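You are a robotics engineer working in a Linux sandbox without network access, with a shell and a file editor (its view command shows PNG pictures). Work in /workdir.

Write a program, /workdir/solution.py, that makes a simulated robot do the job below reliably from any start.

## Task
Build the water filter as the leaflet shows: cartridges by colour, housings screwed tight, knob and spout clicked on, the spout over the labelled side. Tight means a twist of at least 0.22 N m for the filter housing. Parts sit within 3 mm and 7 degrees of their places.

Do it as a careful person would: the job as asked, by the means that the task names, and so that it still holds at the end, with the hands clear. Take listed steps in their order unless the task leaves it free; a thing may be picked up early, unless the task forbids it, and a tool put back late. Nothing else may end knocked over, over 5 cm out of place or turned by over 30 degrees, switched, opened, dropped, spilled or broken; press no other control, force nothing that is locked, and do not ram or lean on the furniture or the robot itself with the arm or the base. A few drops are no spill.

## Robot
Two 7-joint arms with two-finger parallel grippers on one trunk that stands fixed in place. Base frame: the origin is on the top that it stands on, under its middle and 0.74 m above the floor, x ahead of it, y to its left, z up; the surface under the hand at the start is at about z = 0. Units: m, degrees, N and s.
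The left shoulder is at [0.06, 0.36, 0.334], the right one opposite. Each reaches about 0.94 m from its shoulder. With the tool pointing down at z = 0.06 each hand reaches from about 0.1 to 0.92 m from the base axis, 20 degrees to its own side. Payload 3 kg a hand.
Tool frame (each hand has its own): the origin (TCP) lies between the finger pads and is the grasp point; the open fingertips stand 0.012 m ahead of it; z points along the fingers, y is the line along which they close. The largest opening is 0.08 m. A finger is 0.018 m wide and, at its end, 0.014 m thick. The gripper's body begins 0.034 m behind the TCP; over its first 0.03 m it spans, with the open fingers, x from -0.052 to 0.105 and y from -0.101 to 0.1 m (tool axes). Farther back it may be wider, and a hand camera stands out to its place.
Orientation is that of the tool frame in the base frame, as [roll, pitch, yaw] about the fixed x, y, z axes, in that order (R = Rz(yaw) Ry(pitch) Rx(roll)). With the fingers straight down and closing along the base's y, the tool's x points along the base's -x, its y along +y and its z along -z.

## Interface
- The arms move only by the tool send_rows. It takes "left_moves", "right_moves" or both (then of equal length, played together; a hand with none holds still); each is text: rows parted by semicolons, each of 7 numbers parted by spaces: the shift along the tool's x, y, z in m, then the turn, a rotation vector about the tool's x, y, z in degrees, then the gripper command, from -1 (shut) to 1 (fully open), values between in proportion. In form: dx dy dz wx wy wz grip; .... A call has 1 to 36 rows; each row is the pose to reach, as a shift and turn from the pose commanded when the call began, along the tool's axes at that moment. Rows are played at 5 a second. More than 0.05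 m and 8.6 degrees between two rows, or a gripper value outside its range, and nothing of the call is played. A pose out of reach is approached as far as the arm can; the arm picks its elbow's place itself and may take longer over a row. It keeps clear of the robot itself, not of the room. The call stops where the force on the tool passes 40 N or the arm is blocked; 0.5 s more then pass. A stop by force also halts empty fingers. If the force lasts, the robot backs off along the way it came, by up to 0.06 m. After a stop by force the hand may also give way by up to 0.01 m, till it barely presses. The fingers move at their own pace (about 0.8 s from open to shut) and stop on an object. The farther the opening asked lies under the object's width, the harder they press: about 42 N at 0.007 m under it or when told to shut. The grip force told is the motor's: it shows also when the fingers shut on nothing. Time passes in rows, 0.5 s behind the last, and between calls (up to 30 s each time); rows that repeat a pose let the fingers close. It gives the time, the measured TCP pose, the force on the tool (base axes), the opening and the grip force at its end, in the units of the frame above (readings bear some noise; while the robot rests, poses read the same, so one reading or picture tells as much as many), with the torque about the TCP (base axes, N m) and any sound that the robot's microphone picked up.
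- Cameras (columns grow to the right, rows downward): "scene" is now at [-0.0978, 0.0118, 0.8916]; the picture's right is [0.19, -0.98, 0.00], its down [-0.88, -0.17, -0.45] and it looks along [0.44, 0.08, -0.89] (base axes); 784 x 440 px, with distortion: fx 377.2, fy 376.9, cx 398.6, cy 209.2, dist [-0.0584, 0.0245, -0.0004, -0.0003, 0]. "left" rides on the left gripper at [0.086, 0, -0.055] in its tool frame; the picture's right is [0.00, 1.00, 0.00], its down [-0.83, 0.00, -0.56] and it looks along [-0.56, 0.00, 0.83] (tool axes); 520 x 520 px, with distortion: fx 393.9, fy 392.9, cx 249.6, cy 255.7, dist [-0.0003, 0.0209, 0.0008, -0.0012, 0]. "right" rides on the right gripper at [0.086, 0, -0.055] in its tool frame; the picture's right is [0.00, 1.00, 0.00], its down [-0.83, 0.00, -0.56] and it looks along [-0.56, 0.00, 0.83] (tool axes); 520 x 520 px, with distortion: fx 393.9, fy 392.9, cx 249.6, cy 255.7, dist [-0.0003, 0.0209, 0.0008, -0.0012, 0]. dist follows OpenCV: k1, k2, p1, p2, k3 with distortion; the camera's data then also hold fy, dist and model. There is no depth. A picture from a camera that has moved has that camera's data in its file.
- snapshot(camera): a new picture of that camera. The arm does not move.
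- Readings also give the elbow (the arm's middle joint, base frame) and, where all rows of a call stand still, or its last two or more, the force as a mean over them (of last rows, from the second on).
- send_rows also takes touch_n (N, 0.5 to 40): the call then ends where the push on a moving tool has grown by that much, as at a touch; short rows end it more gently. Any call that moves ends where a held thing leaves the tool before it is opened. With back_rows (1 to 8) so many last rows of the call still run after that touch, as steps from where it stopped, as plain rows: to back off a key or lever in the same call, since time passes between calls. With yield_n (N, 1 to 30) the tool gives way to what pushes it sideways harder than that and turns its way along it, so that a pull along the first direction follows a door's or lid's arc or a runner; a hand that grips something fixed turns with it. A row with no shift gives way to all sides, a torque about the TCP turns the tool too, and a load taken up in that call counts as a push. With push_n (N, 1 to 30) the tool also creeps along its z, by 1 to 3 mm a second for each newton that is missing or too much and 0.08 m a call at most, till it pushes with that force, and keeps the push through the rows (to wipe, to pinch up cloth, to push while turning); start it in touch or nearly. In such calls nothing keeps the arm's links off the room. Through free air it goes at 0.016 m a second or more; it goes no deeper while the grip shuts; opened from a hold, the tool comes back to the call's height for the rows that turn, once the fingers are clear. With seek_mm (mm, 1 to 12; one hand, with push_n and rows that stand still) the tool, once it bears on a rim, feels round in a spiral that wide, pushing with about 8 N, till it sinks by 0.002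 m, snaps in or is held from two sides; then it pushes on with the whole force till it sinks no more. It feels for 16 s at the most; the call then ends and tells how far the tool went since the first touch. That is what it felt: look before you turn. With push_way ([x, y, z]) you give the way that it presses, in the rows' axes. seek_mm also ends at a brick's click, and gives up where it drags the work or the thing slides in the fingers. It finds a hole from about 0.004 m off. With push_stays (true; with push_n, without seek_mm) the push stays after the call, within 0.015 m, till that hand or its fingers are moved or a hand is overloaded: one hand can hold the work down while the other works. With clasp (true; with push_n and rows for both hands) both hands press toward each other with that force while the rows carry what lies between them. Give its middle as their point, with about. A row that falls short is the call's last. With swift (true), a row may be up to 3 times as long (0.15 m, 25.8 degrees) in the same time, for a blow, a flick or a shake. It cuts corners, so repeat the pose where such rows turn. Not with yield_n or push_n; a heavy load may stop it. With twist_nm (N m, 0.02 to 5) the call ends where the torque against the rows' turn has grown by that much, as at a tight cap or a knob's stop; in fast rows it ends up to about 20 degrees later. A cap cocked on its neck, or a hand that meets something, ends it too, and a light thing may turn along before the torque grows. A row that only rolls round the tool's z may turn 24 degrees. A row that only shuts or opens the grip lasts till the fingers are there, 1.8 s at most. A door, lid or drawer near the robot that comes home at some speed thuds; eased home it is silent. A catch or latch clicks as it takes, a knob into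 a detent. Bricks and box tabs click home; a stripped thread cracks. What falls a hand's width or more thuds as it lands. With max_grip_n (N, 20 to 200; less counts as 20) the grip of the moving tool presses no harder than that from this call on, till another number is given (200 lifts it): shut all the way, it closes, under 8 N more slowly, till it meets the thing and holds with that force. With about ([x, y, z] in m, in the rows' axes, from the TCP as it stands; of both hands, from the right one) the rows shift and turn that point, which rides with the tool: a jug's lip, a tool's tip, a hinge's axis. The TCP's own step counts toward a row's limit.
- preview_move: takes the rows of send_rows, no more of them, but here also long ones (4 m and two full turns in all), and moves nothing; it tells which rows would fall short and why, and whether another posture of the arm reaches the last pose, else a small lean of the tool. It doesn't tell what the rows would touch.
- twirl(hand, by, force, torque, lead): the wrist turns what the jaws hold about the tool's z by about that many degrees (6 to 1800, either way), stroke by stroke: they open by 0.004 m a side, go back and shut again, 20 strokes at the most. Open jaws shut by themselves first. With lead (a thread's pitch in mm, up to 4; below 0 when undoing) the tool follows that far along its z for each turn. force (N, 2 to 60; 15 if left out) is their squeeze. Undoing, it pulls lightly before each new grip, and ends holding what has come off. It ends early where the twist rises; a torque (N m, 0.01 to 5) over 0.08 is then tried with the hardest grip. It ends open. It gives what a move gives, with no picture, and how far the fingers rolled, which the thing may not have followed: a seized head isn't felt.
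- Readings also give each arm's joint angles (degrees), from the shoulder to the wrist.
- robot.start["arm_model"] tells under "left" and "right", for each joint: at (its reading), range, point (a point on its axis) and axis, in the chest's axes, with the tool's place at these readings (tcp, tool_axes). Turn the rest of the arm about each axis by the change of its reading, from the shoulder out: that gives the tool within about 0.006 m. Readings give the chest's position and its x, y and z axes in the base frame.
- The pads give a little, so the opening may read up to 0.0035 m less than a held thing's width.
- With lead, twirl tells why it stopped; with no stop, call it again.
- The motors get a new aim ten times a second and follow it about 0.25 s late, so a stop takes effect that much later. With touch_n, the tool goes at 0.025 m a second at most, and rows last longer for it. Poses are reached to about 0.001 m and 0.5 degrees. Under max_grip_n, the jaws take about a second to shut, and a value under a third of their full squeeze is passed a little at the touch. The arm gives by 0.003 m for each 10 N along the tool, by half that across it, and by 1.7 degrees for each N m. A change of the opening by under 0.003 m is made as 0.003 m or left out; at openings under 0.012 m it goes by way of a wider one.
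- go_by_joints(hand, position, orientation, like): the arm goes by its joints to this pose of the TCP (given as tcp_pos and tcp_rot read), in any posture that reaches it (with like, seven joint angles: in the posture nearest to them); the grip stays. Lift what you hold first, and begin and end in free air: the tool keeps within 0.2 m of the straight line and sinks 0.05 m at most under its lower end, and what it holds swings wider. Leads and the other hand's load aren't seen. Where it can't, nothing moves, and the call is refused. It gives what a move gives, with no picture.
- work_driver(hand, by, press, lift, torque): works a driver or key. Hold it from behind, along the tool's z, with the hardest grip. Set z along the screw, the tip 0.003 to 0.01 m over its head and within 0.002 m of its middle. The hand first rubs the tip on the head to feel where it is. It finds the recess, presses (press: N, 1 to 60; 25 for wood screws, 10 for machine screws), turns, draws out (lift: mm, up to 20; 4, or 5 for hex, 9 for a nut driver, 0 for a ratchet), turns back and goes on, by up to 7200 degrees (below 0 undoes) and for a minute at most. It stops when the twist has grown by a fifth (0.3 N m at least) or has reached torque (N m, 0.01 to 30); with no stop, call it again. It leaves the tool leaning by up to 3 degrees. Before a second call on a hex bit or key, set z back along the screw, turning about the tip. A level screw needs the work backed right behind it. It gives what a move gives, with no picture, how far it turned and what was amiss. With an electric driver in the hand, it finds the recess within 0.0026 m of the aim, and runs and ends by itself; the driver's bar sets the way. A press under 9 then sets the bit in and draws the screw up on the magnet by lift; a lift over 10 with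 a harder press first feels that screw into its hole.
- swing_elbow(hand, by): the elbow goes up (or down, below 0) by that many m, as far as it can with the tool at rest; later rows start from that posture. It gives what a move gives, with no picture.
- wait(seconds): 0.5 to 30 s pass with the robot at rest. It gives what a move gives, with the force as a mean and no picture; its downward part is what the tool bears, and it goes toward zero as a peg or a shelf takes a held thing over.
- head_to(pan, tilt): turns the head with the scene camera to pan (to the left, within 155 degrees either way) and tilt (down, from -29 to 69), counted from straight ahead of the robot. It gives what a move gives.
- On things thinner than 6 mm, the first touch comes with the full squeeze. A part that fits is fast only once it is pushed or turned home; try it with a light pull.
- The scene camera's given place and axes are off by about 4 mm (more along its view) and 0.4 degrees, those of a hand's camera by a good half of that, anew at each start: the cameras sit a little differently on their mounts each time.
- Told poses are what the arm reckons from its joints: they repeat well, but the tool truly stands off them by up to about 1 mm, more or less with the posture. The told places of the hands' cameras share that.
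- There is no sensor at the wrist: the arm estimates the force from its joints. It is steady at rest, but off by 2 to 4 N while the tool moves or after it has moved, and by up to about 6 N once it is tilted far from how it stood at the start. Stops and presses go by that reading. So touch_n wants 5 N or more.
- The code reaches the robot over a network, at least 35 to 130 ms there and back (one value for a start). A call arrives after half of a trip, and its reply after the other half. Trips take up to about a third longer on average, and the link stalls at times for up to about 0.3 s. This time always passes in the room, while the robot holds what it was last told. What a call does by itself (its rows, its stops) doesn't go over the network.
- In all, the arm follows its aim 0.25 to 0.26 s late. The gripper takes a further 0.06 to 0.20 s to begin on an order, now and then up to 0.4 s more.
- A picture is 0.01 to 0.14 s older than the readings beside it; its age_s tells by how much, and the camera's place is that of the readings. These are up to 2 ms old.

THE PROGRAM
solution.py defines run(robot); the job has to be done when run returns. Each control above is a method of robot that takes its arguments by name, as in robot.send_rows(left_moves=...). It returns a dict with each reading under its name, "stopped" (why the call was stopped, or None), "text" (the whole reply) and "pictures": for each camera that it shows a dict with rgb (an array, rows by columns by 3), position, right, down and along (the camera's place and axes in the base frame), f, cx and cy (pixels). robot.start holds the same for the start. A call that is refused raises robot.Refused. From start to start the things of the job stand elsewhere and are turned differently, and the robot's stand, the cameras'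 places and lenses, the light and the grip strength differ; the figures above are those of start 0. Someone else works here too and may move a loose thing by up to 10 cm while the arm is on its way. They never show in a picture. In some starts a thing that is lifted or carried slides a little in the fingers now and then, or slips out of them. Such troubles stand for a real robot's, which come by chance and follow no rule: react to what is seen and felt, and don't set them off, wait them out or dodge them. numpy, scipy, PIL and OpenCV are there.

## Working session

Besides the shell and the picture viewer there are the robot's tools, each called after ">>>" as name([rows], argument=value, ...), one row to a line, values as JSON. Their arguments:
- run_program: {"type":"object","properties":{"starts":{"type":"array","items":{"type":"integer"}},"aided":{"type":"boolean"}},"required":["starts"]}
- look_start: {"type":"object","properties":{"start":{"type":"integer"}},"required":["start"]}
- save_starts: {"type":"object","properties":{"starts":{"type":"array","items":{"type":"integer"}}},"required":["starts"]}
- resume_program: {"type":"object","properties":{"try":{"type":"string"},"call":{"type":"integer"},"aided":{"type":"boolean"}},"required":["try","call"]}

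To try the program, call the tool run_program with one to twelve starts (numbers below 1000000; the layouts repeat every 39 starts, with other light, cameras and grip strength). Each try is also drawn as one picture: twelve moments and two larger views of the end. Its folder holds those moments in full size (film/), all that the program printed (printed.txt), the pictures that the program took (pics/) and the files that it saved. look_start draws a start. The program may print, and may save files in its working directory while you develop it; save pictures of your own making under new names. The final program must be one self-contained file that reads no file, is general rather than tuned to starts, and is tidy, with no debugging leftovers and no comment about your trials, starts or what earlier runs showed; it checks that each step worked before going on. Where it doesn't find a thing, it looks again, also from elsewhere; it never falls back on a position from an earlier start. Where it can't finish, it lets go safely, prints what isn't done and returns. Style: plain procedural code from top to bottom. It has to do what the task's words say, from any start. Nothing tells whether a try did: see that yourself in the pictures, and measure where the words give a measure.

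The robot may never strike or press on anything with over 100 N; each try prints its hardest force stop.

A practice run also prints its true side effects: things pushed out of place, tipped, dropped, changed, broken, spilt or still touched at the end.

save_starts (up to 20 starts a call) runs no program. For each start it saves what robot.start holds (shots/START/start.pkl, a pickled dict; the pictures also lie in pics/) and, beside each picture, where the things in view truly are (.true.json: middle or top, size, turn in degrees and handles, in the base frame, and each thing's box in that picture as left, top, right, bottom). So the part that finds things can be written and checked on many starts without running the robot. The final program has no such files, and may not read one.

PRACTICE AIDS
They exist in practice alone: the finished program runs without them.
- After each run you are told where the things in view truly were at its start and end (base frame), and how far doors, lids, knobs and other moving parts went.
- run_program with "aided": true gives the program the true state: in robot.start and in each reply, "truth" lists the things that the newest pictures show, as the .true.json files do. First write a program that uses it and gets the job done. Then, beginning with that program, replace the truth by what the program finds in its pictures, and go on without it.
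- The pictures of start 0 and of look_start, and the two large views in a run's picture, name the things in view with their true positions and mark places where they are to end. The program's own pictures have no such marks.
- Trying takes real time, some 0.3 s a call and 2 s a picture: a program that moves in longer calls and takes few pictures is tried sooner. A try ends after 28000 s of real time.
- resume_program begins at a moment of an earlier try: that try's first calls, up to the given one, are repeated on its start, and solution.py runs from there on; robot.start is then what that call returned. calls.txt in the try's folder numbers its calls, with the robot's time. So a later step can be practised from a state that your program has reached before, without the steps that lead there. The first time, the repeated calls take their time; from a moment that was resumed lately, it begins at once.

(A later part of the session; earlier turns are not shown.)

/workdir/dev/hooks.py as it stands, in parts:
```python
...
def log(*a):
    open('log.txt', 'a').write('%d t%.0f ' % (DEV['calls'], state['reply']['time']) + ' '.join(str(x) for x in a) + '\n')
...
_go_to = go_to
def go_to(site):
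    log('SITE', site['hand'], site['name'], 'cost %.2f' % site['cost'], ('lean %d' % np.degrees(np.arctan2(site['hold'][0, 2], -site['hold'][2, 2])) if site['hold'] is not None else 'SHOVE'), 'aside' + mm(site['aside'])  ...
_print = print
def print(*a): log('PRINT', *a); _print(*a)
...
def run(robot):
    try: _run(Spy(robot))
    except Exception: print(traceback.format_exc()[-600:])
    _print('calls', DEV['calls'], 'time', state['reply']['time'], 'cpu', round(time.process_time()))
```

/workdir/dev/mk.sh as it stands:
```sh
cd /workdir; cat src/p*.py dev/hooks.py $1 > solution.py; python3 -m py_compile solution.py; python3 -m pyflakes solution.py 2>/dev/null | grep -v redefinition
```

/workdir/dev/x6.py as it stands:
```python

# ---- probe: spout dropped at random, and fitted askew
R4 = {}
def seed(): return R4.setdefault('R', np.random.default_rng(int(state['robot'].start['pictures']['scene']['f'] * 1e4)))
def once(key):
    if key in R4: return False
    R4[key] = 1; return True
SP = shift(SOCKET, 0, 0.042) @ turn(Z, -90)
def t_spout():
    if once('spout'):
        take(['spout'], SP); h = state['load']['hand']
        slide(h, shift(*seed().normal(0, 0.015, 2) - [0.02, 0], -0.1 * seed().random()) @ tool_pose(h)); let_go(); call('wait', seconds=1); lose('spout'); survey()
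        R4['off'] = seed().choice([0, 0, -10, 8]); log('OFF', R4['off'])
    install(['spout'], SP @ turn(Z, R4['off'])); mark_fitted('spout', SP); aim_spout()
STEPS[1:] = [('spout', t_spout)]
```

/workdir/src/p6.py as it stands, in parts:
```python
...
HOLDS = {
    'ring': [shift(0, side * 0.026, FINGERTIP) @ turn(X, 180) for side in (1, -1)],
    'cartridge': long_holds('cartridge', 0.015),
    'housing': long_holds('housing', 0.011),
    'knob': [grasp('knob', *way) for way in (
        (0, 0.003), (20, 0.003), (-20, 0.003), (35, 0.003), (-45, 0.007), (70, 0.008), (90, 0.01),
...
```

>>> run_program(starts=[1,2,3,4,5,6], aided=true)

```text
start 1: the program ran to its end; ended at 150 s after 76 calls; force stops 0; side effects: wf spout is still touched; picture: runs/036_start1/film.png
truly, at the start (base frame, m): filter base middle [0.259, 0.166, 0.032], turned 60.0 degrees; sealing ring middle [0.479, 0.281, 0.023], turned -96.0 degrees; sediment cartridge middle [0.263, 0.5, 0.056], turned -56.0 degrees; sealing ring middle [0.469, 0.194, 0.023], turned -96.0 degrees; carbon cartridge middle [0.383, 0.573, 0.056], turned -84.0 degrees; sealing ring middle [0.46, 0.108, 0.023], turned -96.0 degrees; mineral cartridge middle [0.285, 0.42, 0.056], turned 175.0 degrees; filter housing middle [0.195, -0.162, 0.028], turned 27.0 degrees; filter housing middle [0.325, -0.353, 0.028], turned 88.0 degrees; filter housing middle [0.454, -0.152, 0.028], turned 96.0 degrees; valve knob middle [0.408, 0.452, 0.01], turned 0.0 degrees; filter spout middle [0.459, 0.009, 0.095], turned -6.0 degrees; filter leaflet middle [0.659, 0.163, 0.133], turned -94.0 degrees; ribbed parts board middle [0.467, 0.171, 0.016], turned -96.0 degrees
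truly, at the end (base frame, m): filter base middle [0.259, 0.166, 0.032], turned 60.0 degrees; sealing ring middle [0.479, 0.281, 0.023], turned -96.0 degrees; sediment cartridge middle [0.263, 0.5, 0.056], turned -56.0 degrees; sealing ring middle [0.47, 0.194, 0.023], turned -96.0 degrees; carbon cartridge middle [0.383, 0.573, 0.056], turned -84.0 degrees; sealing ring middle [0.46, 0.108, 0.023], turned -96.0 degrees; mineral cartridge middle [0.285, 0.42, 0.056], turned 175.0 degrees; filter housing middle [0.195, -0.162, 0.028], turned 27.0 degrees; filter housing middle [0.325, -0.353, 0.028], turned 88.0 degrees; filter housing middle [0.454, -0.152, 0.028], turned 96.0 degrees; valve knob middle [0.408, 0.452, 0.01], turned 0.0 degrees; filter spout middle [0.387, -0.02, 0.227], turned -137.0 degrees; ribbed parts board middle [0.467, 0.171, 0.016], turned -96.0 degrees; filter leaflet middle [0.659, 0.163, 0.133], turned -94.0 degrees; lid middle [0.69, -0.64, 0.283], turned -90.0 degrees
    ~~~~~~~~~~~~~~~~~~~~~~~~~~~~~~~~~~~~~~~~~~^^^^^^
  File "solution.py", line 1752, in pass_over
    go_to(site)
    ~~~~~^^^^^^
  File "solution.py", line 2182, in go_to
    log('SITE', site['hand'], site['name'], 'cost %.2f' % site['cost'], ('lean %d' % np.degrees(np.arctan2(site['hold'][0, 2], -site['hold'][2, 2])) if site['hold'] is not None else 'SHOVE'), 'aside' + mm(site['aside']) if site['aside'].any() else '', 'daring' * state['daring'], site['pose'][:3, 3], site['above'].round(), site['back'], site['ahead']); _go_to(site)
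                              ~~~~^^^^^^^^
KeyError: 'name'

calls 76 time 149.9 cpu 35

start 2: the program ran to its end; ended at 137 s after 67 calls; force stops 0; side effects: wf spout is still touched; picture: runs/036_start2/film.png
truly, at the start (base frame, m): filter base middle [0.277, -0.278, 0.032], turned 88.0 degrees; sealing ring middle [0.379, 0.209, 0.023], turned -86.0 degrees; sediment cartridge middle [0.26, 0.275, 0.056], turned 2.0 degrees; sealing ring middle [0.385, 0.122, 0.023], turned -86.0 degrees; carbon cartridge middle [0.275, 0.476, 0.056], turned 22.0 degrees; sealing ring middle [0.391, 0.036, 0.023], turned -86.0 degrees; mineral cartridge middle [0.427, 0.331, 0.056], turned -6.0 degrees; filter housing middle [0.408, -0.207, 0.065], turned -23.0 degrees; filter housing middle [0.41, -0.371, 0.028], turned -83.0 degrees; filter housing middle [0.562, -0.274, 0.028], turned -139.0 degrees; valve knob middle [0.491, 0.264, 0.01], turned -127.0 degrees; filter spout middle [0.408, -0.061, 0.095], turned 4.0 degrees; filter leaflet middle [0.664, 0.087, 0.133], turned -87.0 degrees; ribbed parts board middle [0.387, 0.099, 0.016], turned -86.0 degrees; milk pan middle [0.44, -0.76, 0.189], turned -170.0 degrees; rice canister middle [0.69, -0.74, 0.208], turned -90.0 degrees
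truly, at the end (base frame, m): filter base middle [0.277, -0.278, 0.032], turned 88.0 degrees; sealing ring middle [0.379, 0.209, 0.023], turned -86.0 degrees; sediment cartridge middle [0.26, 0.275, 0.056], turned 2.0 degrees; sealing ring middle [0.385, 0.122, 0.023], turned -86.0 degrees; carbon cartridge middle [0.275, 0.476, 0.056], turned 22.0 degrees; sealing ring middle [0.391, 0.042, 0.023], turned -87.0 degrees; mineral cartridge middle [0.427, 0.331, 0.056], turned -6.0 degrees; filter housing middle [0.408, -0.207, 0.065], turned -23.0 degrees; filter housing middle [0.41, -0.371, 0.028], turned -83.0 degrees; filter housing middle [0.562, -0.274, 0.028], turned -139.0 degrees; valve knob middle [0.491, 0.264, 0.01], turned -127.0 degrees; filter spout middle [0.374, -0.079, 0.228], turned -107.0 degrees; ribbed parts board middle [0.387, 0.099, 0.016], turned -86.0 degrees; filter leaflet middle [0.664, 0.087, 0.133], turned -87.0 degrees
    ~~~~~~~~~~~~~~~~~~~~~~~~~~~~~~~~~~~~~~~~~~^^^^^^
  File "solution.py", line 1752, in pass_over
    go_to(site)
    ~~~~~^^^^^^
  File "solution.py", line 2182, in go_to
    log('SITE', site['hand'], site['name'], 'cost %.2f' % site['cost'], ('lean %d' % np.degrees(np.arctan2(site['hold'][0, 2], -site['hold'][2, 2])) if site['hold'] is not None else 'SHOVE'), 'aside' + mm(site['aside']) if site['aside'].any() else '', 'daring' * state['daring'], site['pose'][:3, 3], site['above'].round(), site['back'], site['ahead']); _go_to(site)
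                              ~~~~^^^^^^^^
KeyError: 'name'

calls 67 time 136.6 cpu 37

start 3: the program ran to its end; ended at 245 s after 110 calls; force stops 0; side effects: wf spout is still touched; picture: runs/036_start3/film.png
truly, at the start (base frame, m): filter base middle [0.237, 0.048, 0.032], turned -68.0 degrees; sealing ring middle [0.469, 0.202, 0.023], turned -88.0 degrees; sediment cartridge middle [0.209, 0.295, 0.056], turned 176.0 degrees; sealing ring middle [0.473, 0.115, 0.023], turned -88.0 degrees; carbon cartridge middle [0.338, 0.438, 0.056], turned -149.0 degrees; sealing ring middle [0.476, 0.028, 0.023], turned -88.0 degrees; mineral cartridge middle [0.397, 0.327, 0.056], turned -157.0 degrees; filter housing middle [0.245, -0.288, 0.028], turned 99.0 degrees; filter housing middle [0.424, -0.365, 0.028], turned -123.0 degrees; filter housing middle [0.506, -0.221, 0.028], turned -23.0 degrees; valve knob middle [0.443, 0.394, 0.01], turned 73.0 degrees; filter spout middle [0.49, -0.069, 0.095], turned 2.0 degrees; filter leaflet middle [0.664, 0.079, 0.133], turned -90.0 degrees; ribbed parts board middle [0.474, 0.092, 0.016], turned -88.0 degrees
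truly, at the end (base frame, m): filter base middle [0.237, 0.048, 0.032], turned -68.0 degrees; sealing ring middle [0.469, 0.203, 0.023], turned -88.0 degrees; sediment cartridge middle [0.209, 0.295, 0.056], turned 176.0 degrees; sealing ring middle [0.473, 0.116, 0.023], turned -88.0 degrees; carbon cartridge middle [0.338, 0.438, 0.056], turned -149.0 degrees; sealing ring middle [0.477, 0.029, 0.023], turned -88.0 degrees; mineral cartridge middle [0.397, 0.327, 0.056], turned -157.0 degrees; filter housing middle [0.245, -0.288, 0.028], turned 99.0 degrees; filter housing middle [0.423, -0.364, 0.028], turned 162.0 degrees; filter housing middle [0.481, -0.284, 0.028], turned -112.0 degrees; valve knob middle [0.443, 0.394, 0.01], turned 73.0 degrees; filter spout middle [0.622, -0.351, 0.221], turned 144.0 degrees; milk pan middle [0.44, -0.71, 0.189], turned -170.0 degrees
    ~~~~~~~~~~~~~~~~~~~~~~~~~~~~~~~~~~~~~~~~~~^^^^^^
  File "solution.py", line 1752, in pass_over
    go_to(site)
    ~~~~~^^^^^^
  File "solution.py", line 2182, in go_to
    log('SITE', site['hand'], site['name'], 'cost %.2f' % site['cost'], ('lean %d' % np.degrees(np.arctan2(site['hold'][0, 2], -site['hold'][2, 2])) if site['hold'] is not None else 'SHOVE'), 'aside' + mm(site['aside']) if site['aside'].any() else '', 'daring' * state['daring'], site['pose'][:3, 3], site['above'].round(), site['back'], site['ahead']); _go_to(site)
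                              ~~~~^^^^^^^^
KeyError: 'name'

calls 110 time 244.8 cpu 80

start 4: the program ran to its end; ended at 153 s after 73 calls; force stops 0; side effects: wf spout is still touched; picture: runs/036_start4/film.png
truly, at the start (base frame, m): filter base middle [0.297, -0.097, 0.032], turned 95.0 degrees; sealing ring middle [0.475, 0.078, 0.023], turned -99.0 degrees; sediment cartridge middle [0.202, 0.229, 0.056], turned -81.0 degrees; sealing ring middle [0.461, -0.007, 0.023], turned -99.0 degrees; carbon cartridge middle [0.238, 0.37, 0.056], turned 96.0 degrees; sealing ring middle [0.447, -0.093, 0.023], turned -99.0 degrees; mineral cartridge middle [0.259, 0.19, 0.056], turned -87.0 degrees; filter housing middle [0.274, -0.319, 0.028], turned 106.0 degrees; filter housing middle [0.415, -0.467, 0.028], turned 150.0 degrees; filter housing middle [0.517, -0.296, 0.028], turned 103.0 degrees; valve knob middle [0.509, 0.159, 0.01], turned -27.0 degrees; filter spout middle [0.441, -0.192, 0.095], turned -9.0 degrees; filter leaflet middle [0.647, 0.009, 0.133], turned -88.0 degrees; ribbed parts board middle [0.457, -0.03, 0.016], turned -99.0 degrees
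truly, at the end (base frame, m): filter base middle [0.297, -0.097, 0.032], turned 95.0 degrees; sealing ring middle [0.475, 0.079, 0.023], turned -99.0 degrees; sediment cartridge middle [0.202, 0.229, 0.056], turned -81.0 degrees; sealing ring middle [0.461, -0.007, 0.023], turned -99.0 degrees; carbon cartridge middle [0.238, 0.37, 0.056], turned 96.0 degrees; sealing ring middle [0.447, -0.093, 0.023], turned -99.0 degrees; mineral cartridge middle [0.259, 0.19, 0.056], turned -87.0 degrees; filter housing middle [0.274, -0.319, 0.028], turned 106.0 degrees; filter housing middle [0.415, -0.467, 0.028], turned 150.0 degrees; filter housing middle [0.53, -0.349, 0.028], turned 174.0 degrees; valve knob middle [0.509, 0.159, 0.01], turned -27.0 degrees; filter spout middle [0.417, -0.232, 0.227], turned 119.0 degrees; ribbed parts board middle [0.457, -0.03, 0.016], turned -99.0 degrees; filter leaflet middle [0.647, 0.009, 0.133], turned -88.0 degrees
    ~~~~~~~~~~~~~~~~~~~~~~~~~~~~~~~~~~~~~~~~~~^^^^^^
  File "solution.py", line 1752, in pass_over
    go_to(site)
    ~~~~~^^^^^^
  File "solution.py", line 2182, in go_to
    log('SITE', site['hand'], site['name'], 'cost %.2f' % site['cost'], ('lean %d' % np.degrees(np.arctan2(site['hold'][0, 2], -site['hold'][2, 2])) if site['hold'] is not None else 'SHOVE'), 'aside' + mm(site['aside']) if site['aside'].any() else '', 'daring' * state['daring'], site['pose'][:3, 3], site['above'].round(), site['back'], site['ahead']); _go_to(site)
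                              ~~~~^^^^^^^^
KeyError: 'name'

calls 73 time 153.2 cpu 34

start 5: the program ran to its end; ended at 227 s after 81 calls; force stops 0; side effects: none; picture: runs/036_start5/film.png
truly, at the start (base frame, m): filter base middle [0.172, -0.047, 0.032], turned -83.0 degrees; sealing ring middle [0.36, 0.095, 0.023], turned -90.0 degrees; sediment cartridge middle [0.174, 0.265, 0.056], turned -122.0 degrees; sealing ring middle [0.36, 0.008, 0.023], turned -90.0 degrees; carbon cartridge middle [0.402, 0.325, 0.056], turned -77.0 degrees; sealing ring middle [0.36, -0.079, 0.023], turned -90.0 degrees; mineral cartridge middle [0.333, 0.203, 0.056], turned -37.0 degrees; filter housing middle [0.282, -0.27, 0.028], turned 59.0 degrees; filter housing middle [0.214, -0.424, 0.028], turned -158.0 degrees; filter housing middle [0.378, -0.352, 0.028], turned -105.0 degrees; valve knob middle [0.424, 0.169, 0.01], turned 136.0 degrees; filter spout middle [0.37, -0.177, 0.095], turned 0.0 degrees; filter leaflet middle [0.568, -0.047, 0.133], turned -90.0 degrees; ribbed parts board middle [0.36, -0.015, 0.016], turned -90.0 degrees
truly, at the end (base frame, m): filter base middle [0.172, -0.047, 0.032], turned -83.0 degrees; sealing ring middle [0.36, 0.096, 0.023], turned -90.0 degrees; sediment cartridge middle [0.174, 0.265, 0.056], turned -122.0 degrees; sealing ring middle [0.359, 0.009, 0.023], turned -90.0 degrees; carbon cartridge middle [0.402, 0.325, 0.056], turned -77.0 degrees; sealing ring middle [0.359, -0.078, 0.023], turned -90.0 degrees; mineral cartridge middle [0.333, 0.203, 0.056], turned -37.0 degrees; filter housing middle [0.3, -0.28, 0.028], turned -30.0 degrees; filter housing middle [0.214, -0.424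, 0.028], turned -158.0 degrees; filter housing middle [0.378, -0.352, 0.028], turned -105.0 degrees; valve knob middle [0.424, 0.169, 0.01], turned 136.0 degrees; filter spout middle [0.303, -0.182, 0.033], turned 154.0 degrees; lid middle [0.59, -0.79, 0.283], turned -90.0 degrees
Trouble: no hand can take the part
Trouble: no hand can take the part
Trouble: no hand can take the part
Trouble: no hand can take the part
Trouble: no hand can take the part
Trouble: no hand can take the part
Trouble: no hand can take the part
Not done: spout
calls 81 time 226.5 cpu 137

start 6: the program ran to its end; ended at 232 s after 108 calls; force stops 0; side effects: wf spout is still touched; picture: runs/036_start6/film.png
truly, at the start (base frame, m): filter base middle [0.228, -0.005, 0.032], turned -124.0 degrees; sealing ring middle [0.504, 0.129, 0.023], turned -100.0 degrees; sediment cartridge middle [0.355, 0.24, 0.056], turned -30.0 degrees; sealing ring middle [0.489, 0.043, 0.023], turned -100.0 degrees; carbon cartridge middle [0.297, 0.388, 0.056], turned 161.0 degrees; sealing ring middle [0.473, -0.043, 0.023], turned -100.0 degrees; mineral cartridge middle [0.217, 0.246, 0.056], turned -34.0 degrees; filter housing middle [0.286, -0.261, 0.028], turned 41.0 degrees; filter housing middle [0.249, -0.426, 0.028], turned -9.0 degrees; filter housing middle [0.434, -0.25, 0.028], turned -180.0 degrees; valve knob middle [0.297, 0.308, 0.01], turned 104.0 degrees; filter spout middle [0.465, -0.141, 0.095], turned -10.0 degrees; filter leaflet middle [0.665, -0.155, 0.133], turned -90.0 degrees; ribbed parts board middle [0.485, 0.02, 0.016], turned -100.0 degrees
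truly, at the end (base frame, m): filter base middle [0.228, -0.005, 0.032], turned -124.0 degrees; sealing ring middle [0.504, 0.129, 0.023], turned -100.0 degrees; sediment cartridge middle [0.355, 0.24, 0.056], turned -30.0 degrees; sealing ring middle [0.489, 0.044, 0.023], turned -100.0 degrees; carbon cartridge middle [0.297, 0.388, 0.056], turned 161.0 degrees; sealing ring middle [0.473, -0.042, 0.023], turned -100.0 degrees; mineral cartridge middle [0.217, 0.246, 0.056], turned -34.0 degrees; filter housing middle [0.286, -0.261, 0.028], turned 41.0 degrees; filter housing middle [0.249, -0.426, 0.028], turned -9.0 degrees; filter housing middle [0.428, -0.574, 0.028], turned 87.0 degrees; valve knob middle [0.297, 0.308, 0.01], turned 104.0 degrees; filter spout middle [0.471, -0.334, 0.221], turned -123.0 degrees; filter leaflet middle [0.665, -0.155, 0.133], turned -90.0 degrees; milk pan middle [0.44, -0.81, 0.189], turned -170.0 degrees
    ~~~~~~~~~~~~~~~~~~~~~~~~~~~~~~~~~~~~~~~~~~^^^^^^
  File "solution.py", line 1752, in pass_over
    go_to(site)
    ~~~~~^^^^^^
  File "solution.py", line 2182, in go_to
    log('SITE', site['hand'], site['name'], 'cost %.2f' % site['cost'], ('lean %d' % np.degrees(np.arctan2(site['hold'][0, 2], -site['hold'][2, 2])) if site['hold'] is not None else 'SHOVE'), 'aside' + mm(site['aside']) if site['aside'].any() else '', 'daring' * state['daring'], site['pose'][:3, 3], site['above'].round(), site['back'], site['ahead']); _go_to(site)
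                              ~~~~^^^^^^^^
KeyError: 'name'

calls 108 time 231.9 cpu 77
```

```bash
cd /workdir; python3 - <<'E'
s=open('dev/hooks.py').read()
s=s.replace("def go_to(site):\n","def go_to(site):\n    if 'top' in site: log('SITE pass', site['hand'], 'cost %.2f' % site['cost'], site['above'].round(), site['taking'].round()); return _go_to(site)\n")
s=s.replace("else 'SHOVE'),","else 'SHOVE'), ('h%d' % [h is site['hold'] for h in HOLDS['spout']].index(True) if site['name'] == 'spout' and any(h is site['hold'] for h in HOLDS['spout']) else ''),")
s=s.replace("traceback.format_exc()[-600:]","traceback.format_exc()[-300:]")
open('dev/hooks.py','w').write(s)
E
sh dev/mk.sh dev/x6.py; for s in 3 6; do grep "SITE\|PRINT Tr\|grip\|survey\|>>\|down\|peek" runs/036_start$s/log.txt | cut -c1-190; echo; done
```

```text
33 t70 SITE left spout cost 0.57 lean 0   [ 0.4867 -0.0362  0.0125] [ 43.   7.   1. 106.  -2.  69. -43.] 0.0 0.0
39 t80 down [0.3 0.2 2.5] z 0.1527 F [-0.2, -0.3, 0.8] M [0.06, 0.05, -0.09] gap 0.0275 0.1
41 t82 grip left spout z 0.1501 F [-0.8, -0.5, 0.9] M [0.26, -0.03, 0.06] gap 0.0092 44.3
46 t89    >> send_rows ['heard: thud']
62 t112 survey [] [('spout', [0.424, -0.015, 0.01], 92), ('housing 3', [0.419, -0.261, 0.029], 91)]
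63 t144 SITE right spout cost 0.57 lean -60   [ 0.4237 -0.0148  0.0104] [  7. -11.  21. 149.  55.  42.  69.] 0.0 0.0
70 t154 down [0.2 0.1 3.1] z 0.0232 F [-2.2, -2.6, -3.0] M [0.32, -0.3, -0.24] gap 0.0275 0.1
72 t156 grip right spout z 0.0204 F [-2.6, -2.5, -2.1] M [0.22, -0.22, -0.18] gap 0.0086 44.0
73 t159 SITE right spout cost 0.54 lean -60   [ 0.7066 -0.3866  0.009 ] [ 10.   8.  -3. 129. -46.  32. -91.] 0.0 0.0
78 t169    >> send_rows ["stopped in row 5 (right hand): the force on the tool changed by as much as was asked; the commanded pose now lies on the row's line, as far along as the tool got"]
79 t171 peek ([0.623, -0.35, 0.008], 92) [ 0.6428 -0.3232  0.0213] z 0.0213 F [1.2, -2.1, 0.1] M [0.27, -0.03, 0.18] gap 0.0086 44.3 [ 15.  37. -12. 120. -74.  16. -58.]
82 t175 peek ([0.623, -0.35, 0.008], 92) [ 0.643  -0.3227  0.2338] z 0.2338 F [0.2, -3.6, -1.1] M [0.2, -0.13, 0.23] gap 0.0286 0.1 [  8.   8.  -2. 129. -46.  32. -91.]
97 t198 survey [] [('housing 3', [0.42, -0.26, 0.029], 91), ('spout', [0.706, -0.386, 0.01], 92)]
98 t224 SITE right spout cost 0.59 lean -90   [ 0.7059 -0.3863  0.0104] [   2.   18.   -2.  110.   -1.   50. -134.] 0.0 0.0
101 t232 SITE right spout cost 0.67 lean -90   [ 0.7104 -0.3918  0.0104] [   1.   19.   -2.  109.   -1.   51. -134.] 0.0 0.0
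107 t240 down [-0.1 1.1 2.8] z 0.0184 F [-0.3, -3.4, -1.9] M [0.18, -0.17, 0.11] gap 0.0286 0.1
109 t242 grip right spout z 0.0159 F [0.0, -3.9, -2.0] M [0.19, -0.07, 0.08] gap 0.0167 44.3
    log('SITE', site['hand'], site['name'], 'cost %.2f' % site['cost'], ('lean %d' % np.degrees(np.arctan2(site['hold'][0, 2], -site['hold'][2, 2])) if site['hold'] is not None else 'SHOVE')

33 t67 SITE left spout cost 0.55 lean 0   [ 0.4698 -0.1045  0.0125] [ 46.  14.   5.  97.  -4.  71. -48.] 0.0 0.0
39 t78 down [-0.3 -0.3 2.6] z 0.1528 F [0.7, 0.2, 0.7] M [0.08, 0.08, -0.07] gap 0.0275 0.1
41 t79 grip left spout z 0.1506 F [1.6, 0.4, 0.8] M [0.04, 0.11, 0.01] gap 0.0093 32.3
46 t86    >> send_rows ['heard: thud']
62 t109 survey [] [('spout', [0.435, -0.073, 0.01], 92), ('housing 1', [0.491, -0.575, 0.033], 93)]
63 t140 SITE right spout cost 0.54 lean -60   [ 0.4355 -0.0731  0.0104] [ 13.  -8.   5. 146.  45.  50.  61.] 0.0 0.0
70 t151 down [-0.4 -0.6 3.0] z 0.0222 F [-2.6, -2.3, -0.2] M [0.48, -0.32, -0.12] gap 0.0281 0.1
72 t153 grip right spout z 0.0187 F [-1.9, -2.4, 1.5] M [0.37, -0.23, -0.03] gap 0.009 32.1
73 t156 SITE right spout cost 0.44 lean -60   [ 0.44  -0.42   0.009] [ 13. -15.   2. 151. -34.  57. -52.] 0.0 0.0
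78 t164    >> send_rows ["stopped in row 6 (right hand): the force on the tool changed by as much as was asked; the commanded pose now lies on the row's line, as far along as the tool got"]
79 t166 peek ([0.473, -0.333, 0.012], 94) [ 0.4401 -0.3288  0.0153] z 0.0153 F [-0.3, -0.3, 0.4] M [0.13, 0.31, 0.03] gap 0.009 31.7 [ 11.  22.  -0. 146. -62.  34. -21.]
82 t169 peek ([0.473, -0.334, 0.008], 92) [ 0.44   -0.3299  0.2334] z 0.2334 F [-2.3, -0.1, 1.3] M [0.27, 0.08, 0.22] gap 0.0281 0.1 [ 11. -15.   4. 152. -34.  57. -53.]
97 t191 survey [] [('housing 1', [0.491, -0.574, 0.033], 93), ('spout', [0.44, -0.418, 0.01], 92)]
98 t217 SITE right spout cost 0.43 lean 120   [ 0.4395 -0.4178  0.0104] [ -6. -16.  -8. 152.  30.  55.  56.] 0.0 0.0
105 t227 down [-0.3 0.1 2.8] z 0.0227 F [-0.6, -0.2, -0.1] M [0.24, -0.05, -0.09] gap 0.0281 0.0
107 t229 grip right spout z 0.0196 F [1.5, -1.6, -0.5] M [0.22, 0.04, 0.13] gap 0.0168 32.2
    log('SITE', site['hand'], site['name'], 'cost %.2f' % site['cost'], ('lean %d' % np.degrees(np.arctan2(site['hold'][0, 2], -site['hold'][2, 2])) if site['hold'] is not None else 'SHOVE')
```

>>> run_program(starts=[1,2,4,7], aided=true)

```text
start 1: the program ran to its end; ended at 342 s after 160 calls; force stops 0; side effects: none; picture: runs/037_start1/film.png
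truly, at the start (base frame, m): filter base middle [0.259, 0.166, 0.032], turned 60.0 degrees; sealing ring middle [0.479, 0.281, 0.023], turned -96.0 degrees; sediment cartridge middle [0.263, 0.5, 0.056], turned -56.0 degrees; sealing ring middle [0.469, 0.194, 0.023], turned -96.0 degrees; carbon cartridge middle [0.383, 0.573, 0.056], turned -84.0 degrees; sealing ring middle [0.46, 0.108, 0.023], turned -96.0 degrees; mineral cartridge middle [0.285, 0.42, 0.056], turned 175.0 degrees; filter housing middle [0.195, -0.162, 0.028], turned 27.0 degrees; filter housing middle [0.325, -0.353, 0.028], turned 88.0 degrees; filter housing middle [0.454, -0.152, 0.028], turned 96.0 degrees; valve knob middle [0.408, 0.452, 0.01], turned 0.0 degrees; filter spout middle [0.459, 0.009, 0.095], turned -6.0 degrees; filter leaflet middle [0.659, 0.163, 0.133], turned -94.0 degrees; ribbed parts board middle [0.467, 0.171, 0.016], turned -96.0 degrees
truly, at the end (base frame, m): filter base middle [0.259, 0.166, 0.032], turned 60.0 degrees; sealing ring middle [0.479, 0.281, 0.023], turned -96.0 degrees; sediment cartridge middle [0.263, 0.5, 0.056], turned -56.0 degrees; sealing ring middle [0.469, 0.194, 0.023], turned -96.0 degrees; carbon cartridge middle [0.383, 0.573, 0.056], turned -84.0 degrees; sealing ring middle [0.46, 0.108, 0.023], turned -96.0 degrees; mineral cartridge middle [0.285, 0.42, 0.056], turned 175.0 degrees; filter housing middle [0.195, -0.162, 0.028], turned 27.0 degrees; filter housing middle [0.325, -0.353, 0.028], turned 88.0 degrees; filter housing middle [0.522, -0.144, 0.028], turned 6.0 degrees; valve knob middle [0.408, 0.452, 0.01], turned 0.0 degrees; filter spout middle [0.341, 0.24, 0.124], turned 60.0 degrees; lid middle [0.69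, -0.64, 0.283], turned -90.0 degrees
Trouble: the spout has turned in the fingers
Trouble: the spout has turned in the fingers
The filter is built.
calls 160 time 342.2 cpu 100

start 2: the program ran to its end; ended at 226 s after 78 calls; force stops 0; side effects: none; picture: runs/037_start2/film.png
truly, at the start (base frame, m): filter base middle [0.277, -0.278, 0.032], turned 88.0 degrees; sealing ring middle [0.379, 0.209, 0.023], turned -86.0 degrees; sediment cartridge middle [0.26, 0.275, 0.056], turned 2.0 degrees; sealing ring middle [0.385, 0.122, 0.023], turned -86.0 degrees; carbon cartridge middle [0.275, 0.476, 0.056], turned 22.0 degrees; sealing ring middle [0.391, 0.036, 0.023], turned -86.0 degrees; mineral cartridge middle [0.427, 0.331, 0.056], turned -6.0 degrees; filter housing middle [0.408, -0.207, 0.065], turned -23.0 degrees; filter housing middle [0.41, -0.371, 0.028], turned -83.0 degrees; filter housing middle [0.562, -0.274, 0.028], turned -139.0 degrees; valve knob middle [0.491, 0.264, 0.01], turned -127.0 degrees; filter spout middle [0.408, -0.061, 0.095], turned 4.0 degrees; filter leaflet middle [0.664, 0.087, 0.133], turned -87.0 degrees; ribbed parts board middle [0.387, 0.099, 0.016], turned -86.0 degrees; milk pan middle [0.44, -0.76, 0.189], turned -170.0 degrees; rice canister middle [0.69, -0.74, 0.208], turned -90.0 degrees
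truly, at the end (base frame, m): filter base middle [0.277, -0.278, 0.032], turned 88.0 degrees; sealing ring middle [0.379, 0.209, 0.023], turned -86.0 degrees; sediment cartridge middle [0.26, 0.275, 0.056], turned 2.0 degrees; sealing ring middle [0.385, 0.122, 0.023], turned -86.0 degrees; carbon cartridge middle [0.275, 0.476, 0.056], turned 22.0 degrees; sealing ring middle [0.384, 0.041, 0.023], turned -99.0 degrees; mineral cartridge middle [0.427, 0.331, 0.056], turned -6.0 degrees; filter housing middle [0.408, -0.207, 0.065], turned -23.0 degrees; filter housing middle [0.41, -0.371, 0.028], turned -83.0 degrees; filter housing middle [0.562, -0.274, 0.028], turned -139.0 degrees; valve knob middle [0.491, 0.264, 0.01], turned -127.0 degrees; filter spout middle [0.374, -0.077, 0.017], turned -1.0 degrees
Trouble: no hand can take the part
Trouble: no hand can take the part
Trouble: no hand can take the part
Trouble: no hand can take the part
Trouble: no hand can take the part
Trouble: no hand can take the part
Trouble: no hand can take the part
Not done: spout
calls 78 time 225.5 cpu 156

start 4: the program ran to its end; ended at 379 s after 167 calls; force stops 0; side effects: none; picture: runs/037_start4/film.png
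truly, at the start (base frame, m): filter base middle [0.297, -0.097, 0.032], turned 95.0 degrees; sealing ring middle [0.475, 0.078, 0.023], turned -99.0 degrees; sediment cartridge middle [0.202, 0.229, 0.056], turned -81.0 degrees; sealing ring middle [0.461, -0.007, 0.023], turned -99.0 degrees; carbon cartridge middle [0.238, 0.37, 0.056], turned 96.0 degrees; sealing ring middle [0.447, -0.093, 0.023], turned -99.0 degrees; mineral cartridge middle [0.259, 0.19, 0.056], turned -87.0 degrees; filter housing middle [0.274, -0.319, 0.028], turned 106.0 degrees; filter housing middle [0.415, -0.467, 0.028], turned 150.0 degrees; filter housing middle [0.517, -0.296, 0.028], turned 103.0 degrees; valve knob middle [0.509, 0.159, 0.01], turned -27.0 degrees; filter spout middle [0.441, -0.192, 0.095], turned -9.0 degrees; filter leaflet middle [0.647, 0.009, 0.133], turned -88.0 degrees; ribbed parts board middle [0.457, -0.03, 0.016], turned -99.0 degrees
truly, at the end (base frame, m): filter base middle [0.297, -0.097, 0.032], turned 95.0 degrees; sealing ring middle [0.475, 0.078, 0.023], turned -99.0 degrees; sediment cartridge middle [0.202, 0.229, 0.056], turned -81.0 degrees; sealing ring middle [0.461, -0.007, 0.023], turned -99.0 degrees; carbon cartridge middle [0.238, 0.37, 0.056], turned 96.0 degrees; sealing ring middle [0.447, -0.093, 0.023], turned -99.0 degrees; mineral cartridge middle [0.259, 0.19, 0.056], turned -87.0 degrees; filter housing middle [0.274, -0.319, 0.028], turned 106.0 degrees; filter housing middle [0.415, -0.467, 0.028], turned 150.0 degrees; filter housing middle [0.517, -0.296, 0.028], turned 103.0 degrees; valve knob middle [0.509, 0.159, 0.01], turned -27.0 degrees; filter spout middle [0.321, 0.012, 0.123], turned 96.0 degrees
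Trouble: the spout does not go into its seat
The filter is built.
calls 167 time 379.0 cpu 82

start 7: the program ran to its end; ended at 361 s after 177 calls; force stops 0; side effects: none; picture: runs/037_start7/film.png
truly, at the start (base frame, m): filter base middle [0.208, 0.05, 0.032], turned -102.0 degrees; sealing ring middle [0.371, 0.185, 0.023], turned -94.0 degrees; sediment cartridge middle [0.251, 0.381, 0.056], turned -48.0 degrees; sealing ring middle [0.365, 0.098, 0.023], turned -94.0 degrees; carbon cartridge middle [0.335, 0.323, 0.056], turned -98.0 degrees; sealing ring middle [0.358, 0.012, 0.023], turned -94.0 degrees; mineral cartridge middle [0.227, 0.29, 0.056], turned -83.0 degrees; filter housing middle [0.205, -0.265, 0.028], turned -107.0 degrees; filter housing middle [0.31, -0.31, 0.028], turned 90.0 degrees; filter housing middle [0.552, -0.239, 0.028], turned -53.0 degrees; valve knob middle [0.399, 0.296, 0.01], turned -176.0 degrees; filter spout middle [0.36, -0.087, 0.095], turned -4.0 degrees; filter leaflet middle [0.574, 0.148, 0.133], turned -77.0 degrees; ribbed parts board middle [0.363, 0.075, 0.016], turned -94.0 degrees
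truly, at the end (base frame, m): filter base middle [0.208, 0.05, 0.032], turned -102.0 degrees; sealing ring middle [0.371, 0.185, 0.023], turned -94.0 degrees; sediment cartridge middle [0.251, 0.381, 0.056], turned -48.0 degrees; sealing ring middle [0.365, 0.098, 0.023], turned -94.0 degrees; carbon cartridge middle [0.335, 0.323, 0.056], turned -98.0 degrees; sealing ring middle [0.358, 0.011, 0.023], turned -94.0 degrees; mineral cartridge middle [0.227, 0.29, 0.056], turned -83.0 degrees; filter housing middle [0.205, -0.265, 0.028], turned -107.0 degrees; filter housing middle [0.31, -0.31, 0.028], turned 90.0 degrees; filter housing middle [0.552, -0.239, 0.028], turned -53.0 degrees; valve knob middle [0.399, 0.296, 0.01], turned -176.0 degrees; filter spout middle [0.448, 0.588, 0.008], turned 3.0 degrees; lid middle [0.69, -0.69, 0.283], turned -90.0 degrees
Trouble: the spout has turned in the fingers
Trouble: the spout does not go into its seat
Trouble: the spout does not go into its seat
Trouble: there is no room to put the spout down
Trouble: there is no room to put the spout down
Trouble: there is no room to put the spout down
Trouble: there is no room to put the spout down
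Not done: spout
calls 177 time 361.1 cpu 97
```

```bash
cd /workdir && wc -l src/*.py && ls runs | tail -20 && grep "SITE\|PRINT Tr\|grip\|hold\|touch\|seek\|push\|survey\|>>\|OFF" runs/037_start7/log.txt | cut -c1-220 | head -150
```

```text
  232 src/p1.py
  110 src/p2.py
  111 src/p3.py
  193 src/p4.py
  343 src/p5.py
  443 src/p6.py
  126 src/p7.py
  564 src/p8.py
 2122 total
031_start206
031_start207
031_start208
031_start209
032_start202
032_start203
032_start208
033_start208
034_start208
035_start203
036_start1
036_start2
036_start3
036_start4
036_start5
036_start6
037_start1
037_start2
037_start4
037_start7
36 t69 SITE left spout cost 0.47 lean 0 h0   [ 0.3605 -0.05    0.0125] [ 56.  -5.  -1. 121.  -2.  66. -39.] 0.0 0.0
44 t82 grip left spout z 0.1511 F [0.0, -3.2, 0.5] M [0.43, 0.08, 0.08] gap 0.0092 38.5
49 t89    >> send_rows ['heard: thud']
65 t115 survey [] [('spout', [0.397, -0.04, 0.01], 92)]
65 t115 OFF 0
66 t146 SITE right spout cost 0.49 lean 90 h7   [ 0.397  -0.0404  0.0104] [ 38. -11.  -2. 148.   3.  42. -68.] 0.0 0.0
75 t160 grip right spout z 0.0158 F [1.0, -1.1, 1.0] M [0.4, 0.22, 0.0] gap 0.0088 37.9
76 t163 SITE right spout cost 0.40 lean 90 h7   [ 0.5   -0.34   0.009] [ -1.  -9.  -4. 146.  -1.  43. -94.] 0.0 0.0
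81 t170    >> send_rows ["stopped in row 6 (right hand): the force on the tool changed by as much as was asked; the commanded pose now lies on the row's line, as far along as the tool got"]
100 t200 survey [] [('spout', [0.5, -0.34, 0.01], 92)]
101 t225 SITE right spout cost 0.44 lean 120 h43   [ 0.4995 -0.3397  0.0104] [ -1.  -7.   8. 143. -34.  53. -59.] 0.0 0.0
110 t239 grip right spout z 0.0189 F [-1.9, -0.3, 1.4] M [0.16, -0.07, 0.03] gap 0.0168 38.3
111 t242 SITE pass right cost 0.49 [ 35. -36.  -3. 164.  97.  54.  54.] [ 28. -48.   2. 148.  45.  63.  14.]
115 t250 hold spout 0.51 0.51 err[0.2 0.1 0.6] yaw -179.7/-90.0 tilt 44.6/45 change [0.3 0.2 0.9 0.4 0.4 0.3]
118 t256 grip left spout z 0.4344 F [-1.7, -1.4, 4.3] M [0.52, -0.07, 0.36] gap 0.0095 38.1
120 t259 SITE left spout cost 0.21 lean 0 h1   [ 0.1842 -0.0517  0.042 ] [ 78. -22.  -4. 138.  -2.  63.  63.] 0.0 0.0
123 t264 hold spout 0.00 0.00 err[0.3 -0.2 -0.2] yaw 167.8/-103.0 tilt 0.1/0 change [ 0. -0.  0. -0. -0.  0.]
123 t264 PRINT Trouble: the spout has turned in the fingers
128 t270 SITE left spout cost 0.33 lean 0 h1   [ 0.1837 -0.0516  0.042 ] [ 80. -22.  -6. 138.  -2.  63.  63.] 0.0 0.0
131 t277 hold spout 0.91 0.72 err[-0.9 -0.3 0.3] yaw 167.6/-103.0 tilt 0.6/0 change [-0.  -0.1  0.   0.3  0.1 -0. ]
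134 t281 hold spout 0.00 0.71 err[12.1 -3.1 -5.1] yaw 168.6/-102.0 tilt 13.2/1 change [  1.1   0.1   0.1  -0.1 -13.    0. ]
138 t287 touch left -8.0 z 0.1739 F [-1.2, -0.2, 1.2] M [0.03, -0.1, 0.1] gap 0.0095 38.0
138 t287 PRINT Trouble: the spout does not go into its seat
144 t294 SITE left spout cost 0.30 lean 12    [ 0.3609 -0.0501  0.0125] [ 48.  -6.   2. 122.  14.  68.  70.] 0.0 0.0
147 t304 hold spout 0.00 0.60 err[26.1 11.3 -15.3] yaw -154.6/-65.0 tilt 18.9/13 change [  1.6  -0.3   0.3   0.4 -19.2  -0.1]
151 t312 touch left -8.0 z 0.1417 F [0.2, -3.4, 2.0] M [0.38, -0.16, -0.22] gap 0.0095 38.2
151 t312 PRINT Trouble: the spout does not go into its seat
157 t320 PRINT Trouble: there is no room to put the spout down
160 t320 PRINT Trouble: there is no room to put the spout down
163 t320 PRINT Trouble: there is no room to put the spout down
166 t320 PRINT Trouble: there is no room to put the spout down
166 t320 SITE left spout cost 0.47 lean 32    [0.47 0.54 0.  ] [-79. -45.  48. 150.  68.  54. 107.] 0.0 0.0
```

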